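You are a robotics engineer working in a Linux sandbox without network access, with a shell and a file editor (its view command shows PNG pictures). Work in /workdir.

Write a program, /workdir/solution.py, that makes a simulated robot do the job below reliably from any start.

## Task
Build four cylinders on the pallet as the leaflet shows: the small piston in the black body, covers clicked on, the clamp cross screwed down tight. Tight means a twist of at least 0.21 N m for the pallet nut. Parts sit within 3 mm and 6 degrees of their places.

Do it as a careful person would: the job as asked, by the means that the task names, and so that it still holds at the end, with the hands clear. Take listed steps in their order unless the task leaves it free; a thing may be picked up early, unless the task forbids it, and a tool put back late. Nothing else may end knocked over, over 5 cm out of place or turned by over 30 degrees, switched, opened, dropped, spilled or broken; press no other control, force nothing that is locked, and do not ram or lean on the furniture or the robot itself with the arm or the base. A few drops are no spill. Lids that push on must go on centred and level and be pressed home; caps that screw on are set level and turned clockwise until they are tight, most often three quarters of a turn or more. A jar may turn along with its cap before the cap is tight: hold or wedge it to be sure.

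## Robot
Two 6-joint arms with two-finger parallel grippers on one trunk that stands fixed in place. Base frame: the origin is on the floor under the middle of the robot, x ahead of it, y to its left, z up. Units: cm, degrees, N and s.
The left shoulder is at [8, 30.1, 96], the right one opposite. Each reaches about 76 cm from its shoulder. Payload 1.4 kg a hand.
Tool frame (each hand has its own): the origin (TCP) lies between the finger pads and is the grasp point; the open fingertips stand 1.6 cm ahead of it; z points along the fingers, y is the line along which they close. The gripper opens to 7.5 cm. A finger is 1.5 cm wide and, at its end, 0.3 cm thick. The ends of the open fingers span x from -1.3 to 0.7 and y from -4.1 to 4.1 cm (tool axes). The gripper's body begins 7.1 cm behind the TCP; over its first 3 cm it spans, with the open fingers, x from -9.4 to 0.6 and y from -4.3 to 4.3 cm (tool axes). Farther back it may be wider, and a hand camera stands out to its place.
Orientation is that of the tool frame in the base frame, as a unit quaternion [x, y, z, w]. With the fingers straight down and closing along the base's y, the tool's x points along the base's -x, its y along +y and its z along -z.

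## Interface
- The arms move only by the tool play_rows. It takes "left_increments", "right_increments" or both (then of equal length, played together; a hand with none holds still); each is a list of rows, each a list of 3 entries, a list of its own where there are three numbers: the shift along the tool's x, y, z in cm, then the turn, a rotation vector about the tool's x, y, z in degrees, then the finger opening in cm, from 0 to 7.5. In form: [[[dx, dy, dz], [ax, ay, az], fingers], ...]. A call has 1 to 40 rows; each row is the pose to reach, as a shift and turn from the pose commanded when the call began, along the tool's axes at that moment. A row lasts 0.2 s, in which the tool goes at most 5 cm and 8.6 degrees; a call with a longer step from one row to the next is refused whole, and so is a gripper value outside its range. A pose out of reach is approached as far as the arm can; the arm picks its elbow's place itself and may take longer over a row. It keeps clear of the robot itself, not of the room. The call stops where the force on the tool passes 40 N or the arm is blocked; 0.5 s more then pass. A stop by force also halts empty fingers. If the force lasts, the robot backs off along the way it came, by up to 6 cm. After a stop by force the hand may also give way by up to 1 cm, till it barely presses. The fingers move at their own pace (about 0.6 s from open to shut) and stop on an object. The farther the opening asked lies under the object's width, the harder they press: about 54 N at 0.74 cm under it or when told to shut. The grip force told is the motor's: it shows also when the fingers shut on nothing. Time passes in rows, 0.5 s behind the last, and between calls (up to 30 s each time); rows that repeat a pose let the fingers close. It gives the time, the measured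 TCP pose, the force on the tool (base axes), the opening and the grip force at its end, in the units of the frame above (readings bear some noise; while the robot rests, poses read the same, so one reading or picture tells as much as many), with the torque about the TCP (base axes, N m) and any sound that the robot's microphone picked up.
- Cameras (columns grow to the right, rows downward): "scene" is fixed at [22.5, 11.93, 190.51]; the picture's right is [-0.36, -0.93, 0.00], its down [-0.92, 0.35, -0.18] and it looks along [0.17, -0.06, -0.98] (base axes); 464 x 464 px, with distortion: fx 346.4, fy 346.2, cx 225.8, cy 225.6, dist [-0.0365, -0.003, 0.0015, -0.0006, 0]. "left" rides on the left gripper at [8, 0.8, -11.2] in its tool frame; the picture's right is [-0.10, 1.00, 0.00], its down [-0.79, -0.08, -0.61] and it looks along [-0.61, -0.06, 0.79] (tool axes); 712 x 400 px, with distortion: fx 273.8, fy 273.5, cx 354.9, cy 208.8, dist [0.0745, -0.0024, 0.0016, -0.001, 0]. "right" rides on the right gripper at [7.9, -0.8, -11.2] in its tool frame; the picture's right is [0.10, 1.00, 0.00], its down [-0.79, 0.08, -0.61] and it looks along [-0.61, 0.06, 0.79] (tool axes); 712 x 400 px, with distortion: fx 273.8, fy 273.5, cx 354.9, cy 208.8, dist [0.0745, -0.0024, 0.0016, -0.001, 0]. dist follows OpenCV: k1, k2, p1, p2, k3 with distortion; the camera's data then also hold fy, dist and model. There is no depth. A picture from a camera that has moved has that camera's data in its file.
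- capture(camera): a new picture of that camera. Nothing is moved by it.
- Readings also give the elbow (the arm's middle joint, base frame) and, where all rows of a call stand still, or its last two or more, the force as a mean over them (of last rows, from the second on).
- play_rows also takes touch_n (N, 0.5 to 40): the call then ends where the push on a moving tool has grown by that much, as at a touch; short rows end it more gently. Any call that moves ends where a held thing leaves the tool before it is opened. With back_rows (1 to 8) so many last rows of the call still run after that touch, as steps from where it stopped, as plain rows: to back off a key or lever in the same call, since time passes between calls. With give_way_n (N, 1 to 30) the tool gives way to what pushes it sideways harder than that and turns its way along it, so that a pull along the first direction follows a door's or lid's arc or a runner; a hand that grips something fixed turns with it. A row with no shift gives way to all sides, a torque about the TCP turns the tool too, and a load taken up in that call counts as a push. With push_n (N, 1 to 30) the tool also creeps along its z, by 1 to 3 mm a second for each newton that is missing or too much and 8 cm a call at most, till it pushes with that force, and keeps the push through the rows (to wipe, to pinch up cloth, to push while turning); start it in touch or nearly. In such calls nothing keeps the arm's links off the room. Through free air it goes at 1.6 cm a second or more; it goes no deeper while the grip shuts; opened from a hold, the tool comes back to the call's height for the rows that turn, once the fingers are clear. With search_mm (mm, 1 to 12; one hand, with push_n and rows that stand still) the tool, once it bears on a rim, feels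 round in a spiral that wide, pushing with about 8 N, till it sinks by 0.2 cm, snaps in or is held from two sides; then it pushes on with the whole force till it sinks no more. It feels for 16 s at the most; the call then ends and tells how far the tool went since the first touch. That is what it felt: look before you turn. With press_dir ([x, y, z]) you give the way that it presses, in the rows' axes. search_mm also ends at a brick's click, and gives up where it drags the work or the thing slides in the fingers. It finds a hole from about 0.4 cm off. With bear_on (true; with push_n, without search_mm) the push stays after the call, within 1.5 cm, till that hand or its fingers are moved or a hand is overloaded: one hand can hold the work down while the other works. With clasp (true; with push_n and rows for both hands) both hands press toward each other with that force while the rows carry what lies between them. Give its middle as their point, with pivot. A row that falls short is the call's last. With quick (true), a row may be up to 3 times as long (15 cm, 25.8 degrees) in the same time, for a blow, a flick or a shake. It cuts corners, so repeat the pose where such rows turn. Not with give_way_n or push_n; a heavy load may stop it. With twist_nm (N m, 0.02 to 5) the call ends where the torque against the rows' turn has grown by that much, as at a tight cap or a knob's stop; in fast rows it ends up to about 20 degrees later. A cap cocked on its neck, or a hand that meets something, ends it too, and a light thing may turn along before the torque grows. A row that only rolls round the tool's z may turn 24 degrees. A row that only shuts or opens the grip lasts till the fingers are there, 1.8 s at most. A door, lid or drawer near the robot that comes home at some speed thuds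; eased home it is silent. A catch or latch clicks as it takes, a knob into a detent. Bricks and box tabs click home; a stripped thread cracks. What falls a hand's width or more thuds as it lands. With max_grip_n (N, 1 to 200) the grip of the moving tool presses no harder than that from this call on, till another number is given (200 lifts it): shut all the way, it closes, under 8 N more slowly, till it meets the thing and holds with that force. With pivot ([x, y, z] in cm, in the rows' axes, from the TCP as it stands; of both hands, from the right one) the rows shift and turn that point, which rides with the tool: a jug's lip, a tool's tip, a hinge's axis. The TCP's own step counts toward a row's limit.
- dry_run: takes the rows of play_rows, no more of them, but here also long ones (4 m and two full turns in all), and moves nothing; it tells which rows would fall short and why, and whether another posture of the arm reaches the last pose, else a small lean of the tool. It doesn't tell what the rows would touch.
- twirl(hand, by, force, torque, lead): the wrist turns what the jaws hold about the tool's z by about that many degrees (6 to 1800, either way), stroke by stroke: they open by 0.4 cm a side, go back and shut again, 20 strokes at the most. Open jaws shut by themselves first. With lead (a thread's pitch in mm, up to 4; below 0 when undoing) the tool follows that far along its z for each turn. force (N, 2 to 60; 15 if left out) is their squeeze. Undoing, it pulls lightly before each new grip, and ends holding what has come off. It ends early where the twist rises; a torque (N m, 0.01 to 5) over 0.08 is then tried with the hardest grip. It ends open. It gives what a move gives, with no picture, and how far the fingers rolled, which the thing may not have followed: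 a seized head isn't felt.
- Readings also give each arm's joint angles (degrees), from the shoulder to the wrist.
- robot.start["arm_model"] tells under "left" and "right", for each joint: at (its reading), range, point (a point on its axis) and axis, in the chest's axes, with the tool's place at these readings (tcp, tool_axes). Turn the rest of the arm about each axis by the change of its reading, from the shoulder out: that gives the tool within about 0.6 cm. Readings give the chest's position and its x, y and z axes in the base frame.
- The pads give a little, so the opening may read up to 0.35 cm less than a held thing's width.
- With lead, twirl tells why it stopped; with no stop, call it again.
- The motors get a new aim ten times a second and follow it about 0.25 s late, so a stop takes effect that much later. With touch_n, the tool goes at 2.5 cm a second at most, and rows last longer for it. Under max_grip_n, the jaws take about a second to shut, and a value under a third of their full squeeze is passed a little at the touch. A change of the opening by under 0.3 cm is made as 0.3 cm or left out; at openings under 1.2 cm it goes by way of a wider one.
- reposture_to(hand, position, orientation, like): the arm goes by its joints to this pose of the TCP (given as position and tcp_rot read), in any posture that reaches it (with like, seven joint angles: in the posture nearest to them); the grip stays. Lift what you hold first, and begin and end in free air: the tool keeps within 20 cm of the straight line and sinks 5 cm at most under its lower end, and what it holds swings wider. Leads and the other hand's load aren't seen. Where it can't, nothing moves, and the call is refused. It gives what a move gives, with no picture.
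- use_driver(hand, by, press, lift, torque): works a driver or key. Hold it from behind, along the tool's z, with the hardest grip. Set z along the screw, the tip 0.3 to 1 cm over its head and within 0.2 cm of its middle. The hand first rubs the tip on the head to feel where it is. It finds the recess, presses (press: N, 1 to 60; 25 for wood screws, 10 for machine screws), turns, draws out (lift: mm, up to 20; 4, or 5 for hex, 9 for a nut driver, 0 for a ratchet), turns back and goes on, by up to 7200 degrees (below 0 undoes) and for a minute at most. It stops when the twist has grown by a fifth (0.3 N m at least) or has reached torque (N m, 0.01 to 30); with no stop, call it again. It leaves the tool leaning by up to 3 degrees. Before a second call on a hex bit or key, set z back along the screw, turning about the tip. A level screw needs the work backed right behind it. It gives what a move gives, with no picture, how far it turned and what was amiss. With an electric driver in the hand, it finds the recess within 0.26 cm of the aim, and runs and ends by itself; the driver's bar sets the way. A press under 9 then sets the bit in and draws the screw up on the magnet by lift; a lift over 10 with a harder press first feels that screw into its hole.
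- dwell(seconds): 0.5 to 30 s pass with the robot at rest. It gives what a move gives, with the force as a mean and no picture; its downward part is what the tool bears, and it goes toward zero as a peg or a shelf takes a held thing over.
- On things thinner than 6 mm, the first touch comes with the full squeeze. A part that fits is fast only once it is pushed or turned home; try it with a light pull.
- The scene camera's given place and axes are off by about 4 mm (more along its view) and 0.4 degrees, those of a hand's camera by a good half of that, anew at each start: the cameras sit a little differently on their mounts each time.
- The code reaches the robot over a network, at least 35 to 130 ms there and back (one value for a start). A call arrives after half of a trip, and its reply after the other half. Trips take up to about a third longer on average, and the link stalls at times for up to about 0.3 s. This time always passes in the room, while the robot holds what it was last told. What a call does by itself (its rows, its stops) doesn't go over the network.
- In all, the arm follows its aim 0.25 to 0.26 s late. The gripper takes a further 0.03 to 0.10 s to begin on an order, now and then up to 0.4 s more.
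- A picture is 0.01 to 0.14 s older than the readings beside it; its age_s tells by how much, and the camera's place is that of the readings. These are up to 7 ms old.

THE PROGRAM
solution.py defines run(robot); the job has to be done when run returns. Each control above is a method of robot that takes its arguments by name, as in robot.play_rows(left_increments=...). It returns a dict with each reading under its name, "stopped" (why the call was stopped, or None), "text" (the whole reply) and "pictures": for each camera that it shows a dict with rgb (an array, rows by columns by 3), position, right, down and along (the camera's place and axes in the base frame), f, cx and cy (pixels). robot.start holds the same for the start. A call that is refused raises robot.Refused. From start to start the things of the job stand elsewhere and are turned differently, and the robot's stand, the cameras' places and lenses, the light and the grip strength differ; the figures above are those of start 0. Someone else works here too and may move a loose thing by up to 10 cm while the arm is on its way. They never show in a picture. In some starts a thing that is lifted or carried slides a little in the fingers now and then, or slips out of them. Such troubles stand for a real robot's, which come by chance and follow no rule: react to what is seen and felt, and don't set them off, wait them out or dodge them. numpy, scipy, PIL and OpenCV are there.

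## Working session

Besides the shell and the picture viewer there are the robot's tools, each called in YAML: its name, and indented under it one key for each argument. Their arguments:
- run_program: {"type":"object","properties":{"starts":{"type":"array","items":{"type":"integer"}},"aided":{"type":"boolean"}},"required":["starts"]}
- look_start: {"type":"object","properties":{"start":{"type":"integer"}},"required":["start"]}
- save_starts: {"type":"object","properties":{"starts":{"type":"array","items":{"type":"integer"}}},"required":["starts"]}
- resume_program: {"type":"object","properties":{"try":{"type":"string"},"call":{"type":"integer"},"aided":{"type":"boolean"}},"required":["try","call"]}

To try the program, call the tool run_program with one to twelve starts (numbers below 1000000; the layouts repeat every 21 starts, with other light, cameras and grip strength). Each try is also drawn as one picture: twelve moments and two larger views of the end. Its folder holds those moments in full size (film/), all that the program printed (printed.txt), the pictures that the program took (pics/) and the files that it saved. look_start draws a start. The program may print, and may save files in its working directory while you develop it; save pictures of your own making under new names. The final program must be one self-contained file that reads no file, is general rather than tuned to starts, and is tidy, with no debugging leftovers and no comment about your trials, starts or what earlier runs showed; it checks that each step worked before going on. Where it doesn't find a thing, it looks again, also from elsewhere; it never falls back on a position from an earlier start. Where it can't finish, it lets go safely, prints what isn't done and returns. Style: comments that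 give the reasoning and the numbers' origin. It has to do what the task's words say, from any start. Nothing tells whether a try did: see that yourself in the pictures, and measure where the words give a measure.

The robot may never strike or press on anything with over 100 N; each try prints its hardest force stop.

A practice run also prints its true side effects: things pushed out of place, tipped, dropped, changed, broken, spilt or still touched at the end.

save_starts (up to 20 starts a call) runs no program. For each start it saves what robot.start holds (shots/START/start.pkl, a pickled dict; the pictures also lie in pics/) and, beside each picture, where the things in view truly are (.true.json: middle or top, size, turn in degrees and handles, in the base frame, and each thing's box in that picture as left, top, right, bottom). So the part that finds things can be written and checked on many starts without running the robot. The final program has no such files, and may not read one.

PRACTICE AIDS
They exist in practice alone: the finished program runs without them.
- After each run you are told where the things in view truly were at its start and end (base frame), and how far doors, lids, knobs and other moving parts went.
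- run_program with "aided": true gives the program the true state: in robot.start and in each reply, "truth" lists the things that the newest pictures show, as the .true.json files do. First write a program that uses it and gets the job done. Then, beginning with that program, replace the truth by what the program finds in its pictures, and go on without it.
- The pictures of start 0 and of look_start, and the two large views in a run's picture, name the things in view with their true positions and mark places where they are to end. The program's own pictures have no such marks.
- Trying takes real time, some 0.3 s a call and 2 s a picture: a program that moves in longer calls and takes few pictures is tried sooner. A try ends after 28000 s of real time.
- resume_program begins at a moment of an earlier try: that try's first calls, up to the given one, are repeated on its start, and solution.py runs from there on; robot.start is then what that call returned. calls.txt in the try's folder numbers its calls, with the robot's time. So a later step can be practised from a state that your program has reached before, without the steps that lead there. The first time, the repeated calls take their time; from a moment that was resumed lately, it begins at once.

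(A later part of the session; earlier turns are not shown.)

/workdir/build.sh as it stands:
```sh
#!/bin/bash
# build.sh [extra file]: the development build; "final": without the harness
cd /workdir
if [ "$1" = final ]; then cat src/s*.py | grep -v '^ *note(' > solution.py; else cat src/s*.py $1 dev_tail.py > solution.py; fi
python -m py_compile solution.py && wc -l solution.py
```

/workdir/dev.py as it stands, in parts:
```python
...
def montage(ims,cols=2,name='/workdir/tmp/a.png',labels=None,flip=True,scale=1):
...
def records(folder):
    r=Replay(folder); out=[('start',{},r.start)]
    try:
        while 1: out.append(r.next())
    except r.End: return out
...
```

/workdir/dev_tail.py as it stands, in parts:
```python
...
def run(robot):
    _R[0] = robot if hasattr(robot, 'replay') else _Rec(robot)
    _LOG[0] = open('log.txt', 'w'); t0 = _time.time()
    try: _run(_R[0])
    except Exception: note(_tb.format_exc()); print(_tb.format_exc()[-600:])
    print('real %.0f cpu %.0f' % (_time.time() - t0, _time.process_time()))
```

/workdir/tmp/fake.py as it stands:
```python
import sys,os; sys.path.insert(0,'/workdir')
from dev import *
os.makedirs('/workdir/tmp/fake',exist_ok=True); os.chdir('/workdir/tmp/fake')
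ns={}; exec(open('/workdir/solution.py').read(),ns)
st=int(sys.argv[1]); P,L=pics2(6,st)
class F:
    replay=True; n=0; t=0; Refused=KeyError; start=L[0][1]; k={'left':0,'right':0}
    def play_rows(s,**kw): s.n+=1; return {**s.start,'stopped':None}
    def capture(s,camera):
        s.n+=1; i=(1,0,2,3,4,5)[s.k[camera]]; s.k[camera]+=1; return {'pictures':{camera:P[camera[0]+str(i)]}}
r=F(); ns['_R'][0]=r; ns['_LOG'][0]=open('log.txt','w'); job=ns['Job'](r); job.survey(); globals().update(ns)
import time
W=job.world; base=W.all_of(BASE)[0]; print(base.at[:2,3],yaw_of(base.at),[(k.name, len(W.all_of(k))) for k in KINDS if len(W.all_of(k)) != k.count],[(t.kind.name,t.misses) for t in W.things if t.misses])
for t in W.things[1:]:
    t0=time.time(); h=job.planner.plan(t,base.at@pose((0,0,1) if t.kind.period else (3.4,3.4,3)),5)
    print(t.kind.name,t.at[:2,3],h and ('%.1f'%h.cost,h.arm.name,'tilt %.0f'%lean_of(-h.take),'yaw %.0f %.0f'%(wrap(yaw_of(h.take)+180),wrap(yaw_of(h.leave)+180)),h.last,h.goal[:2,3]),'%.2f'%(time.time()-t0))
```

run_program:
  starts: [17,1,2,8]
  aided: true

```text
start 17: the program crashed; ended at 2 s after 1 calls; force stops 0; side effects: none; picture: runs/008_start17/film.png
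truly, at the start (base frame, cm): cylinder pallet middle [50.0, 37.1, 78.0], turned 118.0 degrees; cylinder body middle [35.0, 28.9, 75.6], turned -136.0 degrees; large piston middle [58.8, 13.6, 76.3], turned 51.0 degrees; return spring middle [25.9, -15.4, 74.8], turned 29.0 degrees; cylinder body middle [42.6, 22.7, 75.6], turned 174.0 degrees; small piston middle [32.4, -9.7, 76.3], turned -5.0 degrees; return spring middle [31.9, 6.0, 74.8], turned 67.0 degrees; cylinder body middle [23.6, 28.1, 75.6], turned 166.0 degrees; large piston middle [27.0, -9.5, 76.3], turned 68.0 degrees; return spring middle [43.6, -8.9, 74.8], turned 89.0 degrees; cylinder body middle [56.8, 20.9, 75.6], turned 48.0 degrees; large piston middle [36.0, -14.5, 76.3], turned -57.0 degrees; return spring middle [49.3, -8.5, 74.8], turned -151.0 degrees; clamp cross middle [42.6, -27.7, 75.1], turned 94.0 degrees; cylinder cover middle [32.1, 18.7, 74.7], turned 114.0 degrees; cylinder cover middle [28.0, 41.7, 74.7], turned -160.0 degrees
truly, at the end (base frame, cm): cylinder pallet middle [50.0, 37.1, 78.0], turned 118.0 degrees; cylinder body middle [35.0, 28.9, 75.6], turned -136.0 degrees; large piston middle [58.8, 13.6, 76.3], turned 51.0 degrees; return spring middle [25.9, -15.4, 74.8], turned 29.0 degrees; cylinder body middle [42.6, 22.7, 75.6], turned 174.0 degrees; small piston middle [32.4, -9.7, 76.3], turned -5.0 degrees; return spring middle [31.9, 6.0, 74.8], turned 67.0 degrees; cylinder body middle [23.6, 28.1, 75.6], turned 166.0 degrees; large piston middle [27.0, -9.5, 76.3], turned 68.0 degrees; return spring middle [43.6, -8.9, 74.8], turned 89.0 degrees; cylinder body middle [56.8, 20.9, 75.6], turned 48.0 degrees; large piston middle [36.0, -14.5, 76.3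], turned -57.0 degrees; return spring middle [49.3, -8.5, 74.8], turned -151.0 degrees; clamp cross middle [42.6, -27.7, 75.1], turned 94.0 degrees; cylinder cover middle [32.1, 18.7, 74.7], turned 114.0 degrees; cylinder cover middle [28.0, 41.7, 74.7], turned -160.0 degrees
Traceback (most recent call last):
  File "solution.py", line 1498, in run
    try: _run(_R[0])
         ~~~~^^^^^^^
  File "solution.py", line 1421, in run
    job=Job(robot); job.survey(); W=job.world; L,R=job.arms
                    ~~~~~~~~~~^^
  File "solution.py", line 1399, in survey
    arm.play(rows + rows[-1:])
    ~~~~~~~~^^^^^^^^^^^^^^^^^^
  File "solution.py", line 1480, in _p
    note('   ', self.name[0], len(readings), 'rows', (self.tool()[:3, 3]), 'lag', (self.aim - self.reading)[:3, 3], 'F', self.force, 'T', self.torque, 'w', self.width, o or '', extra or '')
    ~~~~^^^^^^^^^^^^^^^^^^^^^^^^^^^^^^^^^^^^^^^^^^^^^^^^^^^^^^^^^^^^^^^^^^^^^^^^^^^^^^^^^^^^^^^^^^^^^^^^^^^^^^^^^^^^^^^^^^^^^^^^^^^^^^^^^^^^^^^^^^^^^^^^^^^^^^^^^^^^^^^^^^^^^^^^^^^^^^^^^^^^^
  File "solution.py", line 1474, in note
    print('[%d %.0f]' % (_R[0].n, _R[0].t), *a, file=_LOG[0] or _sys.stdout, flush=True)
          ~~~~~~~~~~~~^~~~~~~~~~~~~~~~~~~~
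TypeError: %d format: a real number is required, not function

During handling of the above exception, another exception occurred:

Traceback (most recent call last):
  File "solution.py", line 1499, in run
    except Exception: note(_tb.format_exc()); print(_tb.format_exc()[-600:])
                      ~~~~^^^^^^^^^^^^^^^^^^
  File "solution.py", line 1474, in note
    print('[%d %.0f]' % (_R[0].n, _R[0].t), *a, file=_LOG[0] or _sys.stdout, flush=True)
          ~~~~~~~~~~~~^~~~~~~~~~~~~~~~~~~~
TypeError: %d format: a real number is required, not function

start 1: the program crashed; ended at 3 s after 1 calls; force stops 0; side effects: none; picture: runs/008_start1/film.png
truly, at the start (base frame, cm): cylinder pallet middle [56.9, 26.0, 78.0], turned 94.0 degrees; cylinder body middle [44.6, 35.3, 75.6], turned 94.0 degrees; large piston middle [42.3, -32.3, 76.3], turned -118.0 degrees; return spring middle [33.7, -32.3, 74.8], turned 137.0 degrees; cylinder body middle [43.4, 22.6, 75.6], turned 54.0 degrees; small piston middle [41.3, 14.1, 76.3], turned 121.0 degrees; return spring middle [46.9, -0.9, 74.8], turned 4.0 degrees; cylinder body middle [62.5, 38.6, 75.6], turned 81.0 degrees; large piston middle [52.2, -42.8, 76.3], turned -156.0 degrees; return spring middle [39.6, -27.8, 74.8], turned 13.0 degrees; cylinder body middle [68.3, 4.4, 75.6], turned -68.0 degrees; large piston middle [44.3, -41.1, 76.3], turned -149.0 degrees; return spring middle [38.2, -35.4, 74.8], turned -87.0 degrees; clamp cross middle [62.0, -24.1, 75.1], turned -141.0 degrees; cylinder cover middle [49.8, 41.8, 74.7], turned 107.0 degrees; cylinder cover middle [43.0, -7.4, 74.7], turned -166.0 degrees
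truly, at the end (base frame, cm): cylinder pallet middle [56.9, 26.0, 78.0], turned 94.0 degrees; cylinder body middle [44.6, 35.3, 75.6], turned 94.0 degrees; large piston middle [42.3, -32.3, 76.3], turned -118.0 degrees; return spring middle [33.7, -32.3, 74.8], turned 137.0 degrees; cylinder body middle [43.4, 22.6, 75.6], turned 54.0 degrees; small piston middle [41.3, 14.1, 76.3], turned 121.0 degrees; return spring middle [46.9, -0.9, 74.8], turned 4.0 degrees; cylinder body middle [62.5, 38.6, 75.6], turned 81.0 degrees; large piston middle [52.2, -42.8, 76.3], turned -156.0 degrees; return spring middle [39.6, -27.8, 74.8], turned 13.0 degrees; cylinder body middle [68.3, 4.4, 75.6], turned -68.0 degrees; large piston middle [44.3, -41.1, 76.3], turned -149.0 degrees; return spring middle [38.2, -35.4, 74.8], turned -87.0 degrees; clamp cross middle [62.0, -24.1, 75.1], turned -141.0 degrees; cylinder cover middle [49.8, 41.8, 74.7], turned 107.0 degrees; cylinder cover middle [43.0, -7.4, 74.7], turned -166.0 degrees
Traceback (most recent call last):
  File "solution.py", line 1498, in run
    try: _run(_R[0])
         ~~~~^^^^^^^
  File "solution.py", line 1421, in run
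    job=Job(robot); job.survey(); W=job.world; L,R=job.arms
                    ~~~~~~~~~~^^
  File "solution.py", line 1399, in survey
    arm.play(rows + rows[-1:])
    ~~~~~~~~^^^^^^^^^^^^^^^^^^
  File "solution.py", line 1480, in _p
    note('   ', self.name[0], len(readings), 'rows', (self.tool()[:3, 3]), 'lag', (self.aim - self.reading)[:3, 3], 'F', self.force, 'T', self.torque, 'w', self.width, o or '', extra or '')
    ~~~~^^^^^^^^^^^^^^^^^^^^^^^^^^^^^^^^^^^^^^^^^^^^^^^^^^^^^^^^^^^^^^^^^^^^^^^^^^^^^^^^^^^^^^^^^^^^^^^^^^^^^^^^^^^^^^^^^^^^^^^^^^^^^^^^^^^^^^^^^^^^^^^^^^^^^^^^^^^^^^^^^^^^^^^^^^^^^^^^^^^^^
  File "solution.py", line 1474, in note
    print('[%d %.0f]' % (_R[0].n, _R[0].t), *a, file=_LOG[0] or _sys.stdout, flush=True)
          ~~~~~~~~~~~~^~~~~~~~~~~~~~~~~~~~
TypeError: %d format: a real number is required, not function

During handling of the above exception, another exception occurred:

Traceback (most recent call last):
  File "solution.py", line 1499, in run
    except Exception: note(_tb.format_exc()); print(_tb.format_exc()[-600:])
                      ~~~~^^^^^^^^^^^^^^^^^^
  File "solution.py", line 1474, in note
    print('[%d %.0f]' % (_R[0].n, _R[0].t), *a, file=_LOG[0] or _sys.stdout, flush=True)
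          ~~~~~~~~~~~~^~~~~~~~~~~~~~~~~~~~
TypeError: %d format: a real number is required, not function

start 2: the program crashed; ended at 2 s after 1 calls; force stops 0; side effects: none; picture: runs/008_start2/film.png
truly, at the start (base frame, cm): cylinder pallet middle [69.1, 33.3, 78.0], turned -127.0 degrees; cylinder body middle [43.2, 20.2, 75.6], turned -144.0 degrees; large piston middle [57.0, 10.3, 76.3], turned 115.0 degrees; return spring middle [37.9, -35.3, 74.8], turned 71.0 degrees; cylinder body middle [50.1, 15.5, 75.6], turned 178.0 degrees; small piston middle [52.0, -41.9, 76.3], turned 39.0 degrees; return spring middle [44.4, -39.7, 74.8], turned 51.0 degrees; cylinder body middle [41.0, 29.8, 75.6], turned -64.0 degrees; large piston middle [40.2, -28.3, 76.3], turned -42.0 degrees; return spring middle [60.7, -37.6, 74.8], turned 150.0 degrees; cylinder body middle [36.2, 38.0, 75.6], turned -64.0 degrees; large piston middle [36.3, -43.2, 76.3], turned -120.0 degrees; return spring middle [72.9, -35.6, 74.8], turned 137.0 degrees; clamp cross middle [59.3, -23.6, 75.1], turned 100.0 degrees; cylinder cover middle [42.0, -6.1, 74.7], turned 91.0 degrees; cylinder cover middle [63.8, 18.7, 74.7], turned -95.0 degrees
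truly, at the end (base frame, cm): cylinder pallet middle [69.1, 33.3, 78.0], turned -127.0 degrees; cylinder body middle [43.2, 20.2, 75.6], turned -144.0 degrees; large piston middle [57.0, 10.3, 76.3], turned 115.0 degrees; return spring middle [37.9, -35.3, 74.8], turned 71.0 degrees; cylinder body middle [50.1, 15.5, 75.6], turned 178.0 degrees; small piston middle [52.0, -41.9, 76.3], turned 39.0 degrees; return spring middle [44.4, -39.7, 74.8], turned 51.0 degrees; cylinder body middle [41.0, 29.8, 75.6], turned -64.0 degrees; large piston middle [40.2, -28.3, 76.3], turned -42.0 degrees; return spring middle [60.7, -37.6, 74.8], turned 150.0 degrees; cylinder body middle [36.2, 38.0, 75.6], turned -64.0 degrees; large piston middle [36.3, -43.2, 76.3], turned -120.0 degrees; return spring middle [72.9, -35.6, 74.8], turned 137.0 degrees; clamp cross middle [59.3, -23.6, 75.1], turned 100.0 degrees; cylinder cover middle [42.0, -6.1, 74.7], turned 91.0 degrees; cylinder cover middle [63.8, 18.7, 74.7], turned -95.0 degrees
Traceback (most recent call last):
  File "solution.py", line 1498, in run
    try: _run(_R[0])
         ~~~~^^^^^^^
  File "solution.py", line 1421, in run
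    job=Job(robot); job.survey(); W=job.world; L,R=job.arms
                    ~~~~~~~~~~^^
  File "solution.py", line 1399, in survey
    arm.play(rows + rows[-1:])
    ~~~~~~~~^^^^^^^^^^^^^^^^^^
  File "solution.py", line 1480, in _p
    note('   ', self.name[0], len(readings), 'rows', (self.tool()[:3, 3]), 'lag', (self.aim - self.reading)[:3, 3], 'F', self.force, 'T', self.torque, 'w', self.width, o or '', extra or '')
    ~~~~^^^^^^^^^^^^^^^^^^^^^^^^^^^^^^^^^^^^^^^^^^^^^^^^^^^^^^^^^^^^^^^^^^^^^^^^^^^^^^^^^^^^^^^^^^^^^^^^^^^^^^^^^^^^^^^^^^^^^^^^^^^^^^^^^^^^^^^^^^^^^^^^^^^^^^^^^^^^^^^^^^^^^^^^^^^^^^^^^^^^^
  File "solution.py", line 1474, in note
    print('[%d %.0f]' % (_R[0].n, _R[0].t), *a, file=_LOG[0] or _sys.stdout, flush=True)
          ~~~~~~~~~~~~^~~~~~~~~~~~~~~~~~~~
TypeError: %d format: a real number is required, not function

During handling of the above exception, another exception occurred:

Traceback (most recent call last):
  File "solution.py", line 1499, in run
    except Exception: note(_tb.format_exc()); print(_tb.format_exc()[-600:])
                      ~~~~^^^^^^^^^^^^^^^^^^
  File "solution.py", line 1474, in note
    print('[%d %.0f]' % (_R[0].n, _R[0].t), *a, file=_LOG[0] or _sys.stdout, flush=True)
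          ~~~~~~~~~~~~^~~~~~~~~~~~~~~~~~~~
TypeError: %d format: a real number is required, not function

start 8: the program crashed; ended at 2 s after 1 calls; force stops 0; side effects: none; picture: runs/008_start8/film.png
truly, at the start (base frame, cm): cylinder pallet middle [54.5, 32.6, 78.0], turned -105.0 degrees; cylinder body middle [30.9, 44.7, 75.6], turned 163.0 degrees; large piston middle [39.4, -37.1, 76.3], turned -146.0 degrees; return spring middle [28.2, -15.9, 74.8], turned -2.0 degrees; cylinder body middle [35.5, 35.2, 75.6], turned -165.0 degrees; small piston middle [41.9, -5.6, 76.3], turned 43.0 degrees; return spring middle [65.3, -27.9, 74.8], turned 154.0 degrees; cylinder body middle [37.4, 48.1, 75.6], turned 105.0 degrees; large piston middle [60.8, -7.1, 76.3], turned 20.0 degrees; return spring middle [33.9, -4.4, 74.8], turned -34.0 degrees; cylinder body middle [34.8, 1.4, 75.6], turned -79.0 degrees; large piston middle [39.4, -28.1, 76.3], turned 31.0 degrees; return spring middle [27.6, -9.2, 74.8], turned 107.0 degrees; clamp cross middle [55.1, -17.1, 75.1], turned 95.0 degrees; cylinder cover middle [30.3, 18.4, 74.7], turned 136.0 degrees; cylinder cover middle [36.9, -13.2, 74.7], turned -103.0 degrees
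truly, at the end (base frame, cm): cylinder pallet middle [54.5, 32.6, 78.0], turned -105.0 degrees; cylinder body middle [30.9, 44.7, 75.6], turned 163.0 degrees; large piston middle [39.4, -37.1, 76.3], turned -146.0 degrees; return spring middle [28.2, -15.9, 74.8], turned -2.0 degrees; cylinder body middle [35.5, 35.2, 75.6], turned -165.0 degrees; small piston middle [41.9, -5.6, 76.3], turned 43.0 degrees; return spring middle [65.3, -27.9, 74.8], turned 154.0 degrees; cylinder body middle [37.4, 48.1, 75.6], turned 105.0 degrees; large piston middle [60.8, -7.1, 76.3], turned 20.0 degrees; return spring middle [33.9, -4.4, 74.8], turned -34.0 degrees; cylinder body middle [34.8, 1.4, 75.6], turned -79.0 degrees; large piston middle [39.4, -28.1, 76.3], turned 31.0 degrees; return spring middle [27.6, -9.2, 74.8], turned 107.0 degrees; clamp cross middle [55.1, -17.1, 75.1], turned 95.0 degrees; cylinder cover middle [30.3, 18.4, 74.7], turned 136.0 degrees; cylinder cover middle [36.9, -13.2, 74.7], turned -103.0 degrees
Traceback (most recent call last):
  File "solution.py", line 1498, in run
    try: _run(_R[0])
         ~~~~^^^^^^^
  File "solution.py", line 1421, in run
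    job=Job(robot); job.survey(); W=job.world; L,R=job.arms
                    ~~~~~~~~~~^^
  File "solution.py", line 1399, in survey
    arm.play(rows + rows[-1:])
    ~~~~~~~~^^^^^^^^^^^^^^^^^^
  File "solution.py", line 1480, in _p
    note('   ', self.name[0], len(readings), 'rows', (self.tool()[:3, 3]), 'lag', (self.aim - self.reading)[:3, 3], 'F', self.force, 'T', self.torque, 'w', self.width, o or '', extra or '')
    ~~~~^^^^^^^^^^^^^^^^^^^^^^^^^^^^^^^^^^^^^^^^^^^^^^^^^^^^^^^^^^^^^^^^^^^^^^^^^^^^^^^^^^^^^^^^^^^^^^^^^^^^^^^^^^^^^^^^^^^^^^^^^^^^^^^^^^^^^^^^^^^^^^^^^^^^^^^^^^^^^^^^^^^^^^^^^^^^^^^^^^^^^
  File "solution.py", line 1474, in note
    print('[%d %.0f]' % (_R[0].n, _R[0].t), *a, file=_LOG[0] or _sys.stdout, flush=True)
          ~~~~~~~~~~~~^~~~~~~~~~~~~~~~~~~~
TypeError: %d format: a real number is required, not function

During handling of the above exception, another exception occurred:

Traceback (most recent call last):
  File "solution.py", line 1499, in run
    except Exception: note(_tb.format_exc()); print(_tb.format_exc()[-600:])
                      ~~~~^^^^^^^^^^^^^^^^^^
  File "solution.py", line 1474, in note
    print('[%d %.0f]' % (_R[0].n, _R[0].t), *a, file=_LOG[0] or _sys.stdout, flush=True)
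          ~~~~~~~~~~~~^~~~~~~~~~~~~~~~~~~~
TypeError: %d format: a real number is required, not function
```

```bash
cd /workdir; sed -i "s/robot if hasattr(robot, 'replay') else/robot if getattr(type(robot), 'replay', 0) is True else/" dev_tail.py; sed -i 's/print(_tb.format_exc()\[-600:\])/print("\\n".join(l[:150] for l in _tb.format_exc().split("\\n") if "^^" not in l)[-500:])/' dev_tail.py; tail -7 dev_tail.py; grep -n replay tmp/fake.py; ./build.sh tmp/x1.py
```

```text
_run = run
def run(robot):
    _R[0] = robot if getattr(type(robot), 'replay', 0) is True else _Rec(robot)
    _LOG[0] = open('log.txt', 'w'); t0 = _time.time()
    try: _run(_R[0])
    except Exception: note(_tb.format_exc()); print("\n".join(l[:150] for l in _tb.format_exc().split("\n") if "^^" not in l)[-500:])
    print('real %.0f cpu %.0f' % (_time.time() - t0, _time.process_time()))
7:    replay=True; n=0; t=0; Refused=KeyError; start=L[0][1]; k={'left':0,'right':0}
1500 solution.py
```

run_program:
  starts: [17]
  aided: true

```text
start 17: the program ran to its end; ended at 80 s after 80 calls; force stops 0; side effects: none; picture: runs/009_start17/film.png
truly, at the start (base frame, cm): cylinder pallet middle [50.0, 37.1, 78.0], turned 118.0 degrees; cylinder body middle [35.0, 28.9, 75.6], turned -136.0 degrees; large piston middle [58.8, 13.6, 76.3], turned 51.0 degrees; return spring middle [25.9, -15.4, 74.8], turned 29.0 degrees; cylinder body middle [42.6, 22.7, 75.6], turned 174.0 degrees; small piston middle [32.4, -9.7, 76.3], turned -5.0 degrees; return spring middle [31.9, 6.0, 74.8], turned 67.0 degrees; cylinder body middle [23.6, 28.1, 75.6], turned 166.0 degrees; large piston middle [27.0, -9.5, 76.3], turned 68.0 degrees; return spring middle [43.6, -8.9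, 74.8], turned 89.0 degrees; cylinder body middle [56.8, 20.9, 75.6], turned 48.0 degrees; large piston middle [36.0, -14.5, 76.3], turned -57.0 degrees; return spring middle [49.3, -8.5, 74.8], turned -151.0 degrees; clamp cross middle [42.6, -27.7, 75.1], turned 94.0 degrees; cylinder cover middle [32.1, 18.7, 74.7], turned 114.0 degrees; cylinder cover middle [28.0, 41.7, 74.7], turned -160.0 degrees
truly, at the end (base frame, cm): cylinder pallet middle [50.0, 37.1, 78.0], turned 118.0 degrees; cylinder body middle [35.0, 28.9, 75.6], turned -136.0 degrees; large piston middle [58.8, 13.6, 76.3], turned 51.0 degrees; cylinder body middle [42.6, 22.7, 75.6], turned 174.0 degrees; small piston middle [32.4, -9.7, 76.3], turned -5.0 degrees; return spring middle [31.9, 6.0, 74.8], turned 67.0 degrees; cylinder body middle [23.6, 28.1, 75.6], turned 166.0 degrees; large piston middle [27.0, -9.5, 76.3], turned 68.0 degrees; return spring middle [43.6, -8.9, 74.8], turned 89.0 degrees; cylinder body middle [56.8, 20.9, 75.6], turned 48.0 degrees; large piston middle [36.0, -14.5, 76.3], turned -57.0 degrees; return spring middle [49.3, -8.5, 74.8], turned -151.0 degrees; clamp cross middle [42.6, -27.7, 75.1], turned 94.0 degrees; cylinder cover middle [32.1, 18.7, 74.7], turned 114.0 degrees; cylinder cover middle [28.0, 41.7, 74.7], turned -160.0 degrees; cylinder cover middle [58.3, -11.0, 74.7], turned -73.0 degrees
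[]
tip left 30 tcp over plate 1.54 tip z if corner x=.72: 1.37 [-6.6  3.3  9.1]
   after look 1.39
tip right 40 tcp over plate 1.49 tip z if corner x=.72: 1.34 [-3.2 -4.3  6.8]
   after look 1.42
real 94 cpu 11
```

```bash
cd /workdir; cut -c1-260 runs/009_start17/log.txt | head -120
```

```text
[1 2]     l 8 rows [48.41 10.48 92.11] lag [ 0.19 -0.34 -0.11] F [-6.4  2.5 -2. ] T [ 0.02 -0.02  0.03] w 7.5  
[3 4]     l 4 rows [38.29  4.82 94.63] lag [ 0.02 -0.06  0.37] F [ 0.  -1.5 -0.3] T [-0.04  0.   -0.01] w 7.5  
[5 5]     l 4 rows [27.56  6.27 94.81] lag [-0.15 -0.05  0.19] F [ 0.6 -1.1  0.1] T [0.02 0.01 0.02] w 7.5  
[7 7]     l 6 rows [32.44 24.35 94.94] lag [-0.03  0.04  0.06] F [ 0.6  0.3 -0.4] T [-0.01 -0.02  0.07] w 7.5  
[9 9]     l 7 rows [36.37 42.4  95.  ] lag [ 0.23 -0.04  0.  ] F [-0.9 -1.4  0.5] T [0.   0.01 0.02] w 7.5  
[11 11]     l 5 rows [50.61 32.41 95.11] lag [ 0.33 -0.05 -0.11] F [-2.6  0.2 -0.7] T [-0.03 -0.04 -0.01] w 7.5  
[13 12]     l 5 rows [33.29 42.78 96.85] lag [-0.1  -0.1   0.15] F [-1.7 -1.  -0.6] T [ 0.04 -0.02  0.02] w 7.5  
[13 12] mount [ 0.19 -0.14 -0.07 -0.05  0.16  0.14] 0.9732142857142857
[13 12]     look shift [ 0.78 -0.36  0.13] [-0.9  -2.52 -0.53] basepl:0.98/147
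[13 12] new [('cover', array([ 57.94, -11.37])), ('nut', array([ 44.64, -13.71])), ('large piston', array([59.9 , 12.96])), ('large piston', array([ 35.62, -13.82])), ('small piston', array([32.22, -8.91])), ('spring', array([43.51, -8.73])), ('spring', array(
[13 12]     look shift [-0.49  0.27 -0.12] [ 0.25 -0.41  0.59] basepl:0.96/191 cover:1.00/31 nut:1.00/16 largep:0.90/38 largep:0.85/41 smallp:0.96/35 spring:0.76/12 spring:0.90/11
[13 12] new [('clamp cross', array([ 41.68, -27.56])), ('red body', array([58.04, 20.6 ])), ('large piston', array([26.95, -8.53])), ('spring', array([ 25.56, -14.35]))]
[13 12]     look shift [0.13 0.09 0.02] [ 0.16 -0.67  0.48] basepl:0.99/137 nut:1.00/13 spring:0.76/10 spring:1.00/8 redbod:0.99/21 largep:0.89/43 spring:0.87/10
[13 12] new [('pallet', array([51.71, 37.16])), ('cover', array([ 31.42, -26.2 ])), ('cover', array([33.03, 19.3 ])), ('red body', array([36.36, 29.42])), ('black body', array([43.66, 22.97])), ('spring', array([32.37,  6.57]))]
[13 12]     look shift [0.36 0.01 0.04] [-0.26 -0.31  0.08] basepl:0.97/123 nut:1.00/25 largep:0.83/29 smallp:0.84/32 spring:0.92/9 redbod:1.00/16 largep:0.74/31 pallet:0.85/200 cover:0.87/46 redbod:0.90/58 blackb:0.98/54 spring:0.86/12
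[13 12] new [('cover', array([29.72, 42.53])), ('silver body', array([24.76, 29.03]))]
[13 12]     look shift [-0.26  0.1  -0.07] [-0.31  0.31 -0.04] basepl:0.98/30 largep:0.78/18 redbod:0.97/41 pallet:0.90/403 blackb:0.99/32
[13 12] new []
[13 12]     look shift [ 0.05 -0.07 -0.02] [-0.09 -0.04 -0.07] basepl:1.00/52 largep:0.82/39 redbod:0.99/54 pallet:0.92/306
[13 12] new []
[14 20]     r 10 rows [ 48.55 -10.22  92.15] lag [ 0.05  0.08 -0.15] F [-2.3 -0.9 -0.1] T [-0.03 -0.02 -0.03] w 7.5  
[16 21]     r 4 rows [38.17 -4.64 94.75] lag [ 0.14 -0.12  0.25] F [2.4 1.1 1.3] T [0.01 0.02 0.  ] w 7.5  
[18 22]     r 4 rows [27.62 -6.23 94.92] lag [-0.21  0.01  0.08] F [1.2 1.6 0.6] T [-0.02  0.    0.01] w 7.5  
[20 24]     r 6 rows [ 32.47 -24.4   95.04] lag [-0.06  0.01 -0.04] F [-0.6  0.6  0.8] T [ 0.01 -0.02 -0.03] w 7.5  
[22 26]     r 7 rows [ 36.48 -42.42  95.05] lag [ 0.12  0.06 -0.05] F [-0.6  0.8 -0.7] T [-0.05  0.01  0.01] w 7.5  
[24 28]     r 5 rows [ 50.98 -32.29  95.01] lag [-0.04 -0.07 -0.01] F [-2.8  0.2 -1.1] T [ 0.01 -0.01 -0.04] w 7.5  
[26 30]     r 5 rows [ 33.2  -42.59  96.95] lag [-0.01 -0.09  0.05] F [ 2.5 -0.9  0.4] T [ 0.    0.03 -0.04] w 7.5  
[26 30] mount [-0.07  0.    0.34  0.22  0.26  0.14] 0.9553571428571429
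[26 30]     look shift [-0.22 -0.73 -0.62] [ 1.65  4.06 -2.74] basepl:0.98/186 cover:0.95/45 largep:0.89/34 spring:0.83/15 spring:0.79/15 redbod:0.99/18 cover:1.00/31 blackb:0.99/37 spring:0.88/11
[26 30] new []
[26 30]     look shift [ 0.07  0.31 -0.19] [-0.05  0.59  0.04] basepl:0.96/161 cover:1.00/34 nut:0.86/37 largep:0.88/30 smallp:0.25/5 spring:0.91/13 spring:0.70/11 clampc:1.00/4 redbod:1.00/21 cover:1.00/33 redbod:0.99/34 spring:0.83/11 silver:0.64/22
[26 30] new []
[26 30]     look shift [0.15 0.19 0.03] [ 0.09 -0.19 -0.15] basepl:0.97/68 largep:0.88/44 smallp:0.79/29 spring:1.00/5 clampc:1.00/158 largep:0.89/56 spring:0.89/12 cover:0.98/41 cover:1.00/18 redbod:0.98/18 spring:0.88/4 silver:0.71/23
[26 30] new []
[26 30]     look shift [-0.29  0.25  0.02] [ 0.43 -0.04 -0.05] basepl:0.94/75 nut:1.00/32 largep:0.87/40 smallp:0.68/34 spring:0.91/6 clampc:0.94/119 largep:0.78/42 spring:0.80/11 cover:0.88/48 spring:0.81/9
[26 30] new []
[26 30]     look shift [-0.27  0.05  0.04] [ 0.1  -0.05  0.09] cover:1.00/27 nut:1.00/31 spring:0.98/6 clampc:0.93/182
[26 30] new []
[26 30]     look shift [-0.09  0.02 -0.01] [0.01 0.05 0.02] basepl:1.00/33 cover:1.00/33 spring:0.83/10 clampc:1.00/4
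[26 30] new []
[26 30] errors [array([ 1.66, -0.13, -0.84, -2.06,  0.35,  2.38,  0.12,  1.44, -0.76,  0.11, -0.83, -0.28, -0.03,  0.14, -0.26,  0.01, -0.17, -0.07,  0.44,  0.48,  0.61]), array([-2.77,  0.93, -0.71,  3.04, -4.22,  0.26,  0.28,  1.09, -0.59, -0.52, -0.97, -0.4
[26 30] counts []
[27 37]     l 15 rows [42.49 10.09 83.19] lag [-0.01  0.01 -0.19] F [-0.5  0.1  0.9] T [ 0.01  0.   -0.01] w 0.0  
[28 37]     look shift [-0.13 -0.    0.11] [-0.12  0.05 -0.03] basepl:0.97/249 cover:1.00/35 nut:0.87/44 largep:0.93/48 largep:0.85/42 smallp:0.47/9 spring:0.74/14 spring:0.80/11 clampc:0.96/97 redbod:0.92/62
[29 39]     l 4 rows [42.56 10.09 78.01] lag [-0.1   0.02 -0.2 ] F [-0.3 -0.5  2.3] T [0.   0.08 0.04] w 0.0  
[30 39]     look shift [-0.06 -0.03  0.05] [ 0.02  0.08 -0.02] basepl:0.97/278 cover:1.00/22 nut:0.84/45 largep:0.94/50 largep:0.84/25 spring:0.87/15 spring:0.90/14 clampc:0.93/85 redbod:0.98/67 blackb:0.91/45 spring:0.62/15
[31 40]     l 1 rows [42.41 10.13 77.21] lag [-0.03 -0.   -0.2 ] F [-1.2 -0.2  1. ] T [0.01 0.01 0.03] w 0.0  
[32 40]     l 1 rows [42.42 10.15 76.8 ] lag [ 0.04 -0.05 -0.1 ] F [ 0.2 -0.6  1.6] T [0.02 0.02 0.02] w 0.0  
[33 41]     l 1 rows [42.42 10.15 76.64] lag [ 0.1  -0.1  -0.14] F [-1.  -0.4 -0.1] T [0.02 0.01 0.  ] w 0.0  
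[34 42]     l 1 rows [42.41 10.09 76.57] lag [ 0.17 -0.09 -0.27] F [-1.9  0.7  3.3] T [-0.01  0.    0.03] w 0.0  
[35 43]     l 1 rows [42.44 10.13 76.56] lag [ 0.21 -0.12 -0.46] F [-3.9  2.2  5. ] T [ 0.   -0.04  0.  ] w 0.0  
[36 44]     l 1 rows [42.44 10.12 76.56] lag [ 0.24 -0.14 -0.76] F [-3.7  2.9  6.9] T [ 0.02 -0.03  0.02] w 0.0  
[37 44]     l 1 rows [42.43 10.1  76.54] lag [ 0.28 -0.15 -1.05] F [-6.6  3.3  9.1] T [-0.03 -0.04 -0.01] w 0.0  
[38 44]     look shift [-0.    0.03  0.02] [-0.01 -0.02  0.01] basepl:0.97/267 cover:1.00/15 nut:0.80/46 largep:0.91/50 largep:0.81/21 spring:0.90/15 spring:0.87/14 clampc:0.92/84 redbod:0.97/69 blackb:0.95/48 spring:0.62/19
[39 46]     l 5 rows [42.6  10.01 83.49] lag [ 0.17 -0.07  0.3 ] F [ 1.5 -1.3 -0.8] T [-0.01 -0.05  0.  ] w 0.0  
[40 50]     l 14 rows [33.21 42.61 96.92] lag [-0.02  0.07  0.07] F [ 0.8  0.3 -0.7] T [-0.02  0.01  0.01] w 0.0  
[41 54]     r 19 rows [42.54  4.15 83.24] lag [-0.07 -0.04 -0.24] F [ 0.1 -0.1  0.5] T [-0.04  0.04 -0.05] w 0.0  
[42 54]     look shift [0.02 0.01 0.08] [-0.15  0.05  0.06] basepl:0.96/237 largep:0.93/43 redbod:1.00/16 pallet:0.84/251 cover:1.00/52 redbod:1.00/50 blackb:0.95/56 cover:1.00/29
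[43 56]     r 4 rows [42.47  4.17 77.99] lag [-0.06 -0.12 -0.24] F [0.8 0.2 2. ] T [-0.04  0.04 -0.01] w 0.0  
[44 56]     look shift [ 0.04 -0.06  0.02] [ 0.    0.   -0.02] basepl:0.97/299 largep:0.89/41 pallet:0.72/187 cover:1.00/56 redbod:0.98/50 blackb:0.95/51 spring:0.62/33 cover:0.97/31
[45 57]     r 1 rows [42.51  4.04 77.16] lag [-0.09 -0.05 -0.19] F [ 0.  -0.5  0.7] T [-0.03  0.02 -0.01] w 0.0  
[46 58]     r 1 rows [42.41  4.08 76.92] lag [-0.03 -0.03 -0.21] F [-0.6 -0.7  0.4] T [-0.04  0.02 -0.02] w 0.0  
[47 58]     r 1 rows [42.49  4.08 76.71] lag [-0.04 -0.01 -0.2 ] F [ 0.4 -0.6  0.8] T [ 0.01 -0.02  0.01] w 0.0  
[48 59]     r 1 rows [42.45  4.1  76.54] lag [-0.02 -0.   -0.23] F [-1.2 -1.   1.6] T [-0.06  0.01 -0.04] w 0.0  
[49 60]     r 1 rows [42.47  4.08 76.53] lag [-0.02  0.03 -0.41] F [-0.9 -1.5  3. ] T [-0.05  0.02  0.01] w 0.0  
[50 61]     r 1 rows [42.41  4.16 76.52] lag [ 0.05 -0.02 -0.71] F [-4.8 -5.1  6.1] T [0.01 0.01 0.02] w 0.0  
[51 61]     r 1 rows [42.48  4.04 76.49] lag [ 0.04  0.06 -0.97] F [-3.2 -4.3  6.8] T [-0.02  0.07 -0.02] w 0.0  
[52 61]     look shift [-0.02  0.02  0.07] [ 0.   -0.02  0.02] basepl:0.96/291 largep:0.88/35 pallet:0.67/151 cover:0.97/58 redbod:0.98/47 blackb:0.99/43 spring:0.62/33 cover:0.99/31
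[53 63]     r 5 rows [42.46  4.08 83.47] lag [0.05 0.07 0.35] F [ 0.5 -0.2 -1.5] T [ 0.04 -0.04 -0.01] w 0.0  
[54 68]     r 18 rows [ 33.15 -42.74  96.91] lag [0.04 0.07 0.09] F [ 0.3 -0.2 -0.1] T [-0.01  0.    0.  ] w 0.0  
[55 70]     l 9 rows [39.94 13.98 90.19] lag [ 0.05  0.02 -0.19] F [-0.4  0.4  0.8] T [ 0.01  0.01 -0.02] w 4.0  
[56 74]     r 15 rows [31.83 -7.94 95.86] lag [ 0.04  0.03 -0.1 ] F [ 1.7 -1.   0.5] T [ 0.   -0.01  0.  ] w 0.0  
[58 75]     r 2 rows [39.92 -8.08 96.36] lag [ 0.2  -0.07 -0.22] F [-4.   0.  -1.4] T [-0.01 -0.04 -0.03] w 0.0  
[60 79]     r 17 rows [ 32.42 -41.42  97.21] lag [-0.01 -0.12 -0.09] F [-2.9  1.  -1.1] T [ 0.   -0.04 -0.02] w 0.0  
[61 79] 30 30 0 cam [22.11 30.98 87.7 ] every row is in reach
[62 79] 30 5 0 cam [25.68 11.67 87.7 ] every row is in reach
[63 79] 30 30 30 cam [17.57 30.98 82.25] left hand would fall short: row 2 (row 2: the arm would meet the robot's body; short by 1.6 cm and 0.0 degrees; no clear posture reaches the last pose from here; it does with the tool turned by [0.0, 15.0, 0.0] degrees 
[64 79] 30 5 30 cam [22.76 15.15 82.25] every row is in reach
[65 79] 27 30 0 cam [19.11 30.98 87.7 ] every row is in reach
[66 79] 27 5 0 cam [22.68 11.67 87.7 ] every row is in reach
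[67 79] 27 30 30 cam [14.57 30.98 82.25] left hand would fall short: row 2 (row 2: the arm would meet the robot's body; short by 4.5 cm and 0.0 degrees; no clear posture reaches the last pose from here; it does with the tool turned by [0.0, 30.0, 0.0] degrees 
[68 79] 27 5 30 cam [19.76 15.15 82.25] every row is in reach
[69 79] 24 30 0 cam [16.11 30.98 87.7 ] every row is in reach
[70 79] 24 5 0 cam [19.68 11.67 87.7 ] every row is in reach
[71 79] 24 30 30 cam [11.57 30.98 82.25] left hand would fall short: row 2 (row 2: the arm would meet the robot's body; short by 7.4 cm and 0.0 degrees; no clear posture reaches the last pose from here; it does with the tool turned by [0.0, 30.0, 0.0] degrees 
[72 79] 24 5 30 cam [16.76 15.15 82.25] left hand would fall short: row 2 (row 2: the arm would meet the robot's body; short by 2.1 cm and 0.0 degrees; no clear posture reaches the last pose from here; it does with the tool turned by [-8.0, 10.0, -7.0] degrees
[73 79] 21 30 0 cam [13.11 30.98 87.7 ] every row is in reach
[74 79] 21 5 0 cam [16.68 11.67 87.7 ] every row is in reach
[75 79] 21 30 30 cam [ 8.57 30.98 82.25] left hand would fall short: row 1, 2 (row 1: the arm would meet the robot's body; short by 0.8 cm and 0.0 degrees; no clear posture reaches the last pose from here; it does with the tool turned by [0.0, 30.0, 0.0] degre
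[76 79] 21 5 30 cam [13.76 15.15 82.25] left hand would fall short: row 2 (row 2: the arm would meet the robot's body; short by 5.1 cm and 0.0 degrees; no clear posture reaches the last pose from here; it does with the tool turned by [-17.0, 20.0, -15.0] degre
[77 79] 18 30 0 cam [10.11 30.98 87.7 ] left hand would fall short: row 2 (row 2: the arm would meet the robot's body; short by 2.7 cm and 0.0 degrees; no clear posture reaches the last pose from here; it does with the tool turned by [-11.0, 11.0, 0.0] degrees
[78 79] 18 5 0 cam [13.68 11.67 87.7 ] left hand would fall short: row 2 (row 2: the arm would meet the robot's body; short by 2.3 cm and 0.0 degrees; no clear posture reaches the last pose from here; it does with the tool turned by [3.0, 30.0, 0.0] degrees ab
[79 79] 18 30 30 cam [ 5.57 30.98 82.25] left hand would fall short: row 1, 2 (row 1: the arm would meet the robot's body; short by 5.8 cm and 4.0 degrees; no clear posture reaches the last pose from here)
[80 79] 18 5 30 cam [10.76 15.15 82.25] left hand would fall short: row 2 (row 2: the arm would meet the robot's body; short by 8.1 cm and 0.0 degrees; no clear posture reaches the last pose from here)
```

```bash
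cd /workdir; python -c "
from dev import *
R=records('runs/009_start17')
ims=[R[n][2]['pictures']['right']['rgb'] for n in (57,59)]
montage([(255*(i/255.)**.7).astype(np.uint8) for i in ims],1,scale=1.6)
print(R[63][2]['text'])
"
```

```text
left hand would fall short: row 2 (row 2: the arm would meet the robot's body; short by 1.6 cm and 0.0 degrees; no clear posture reaches the last pose from here; it does with the tool turned by [0.0, 15.0, 0.0] degrees about the base axes)
```

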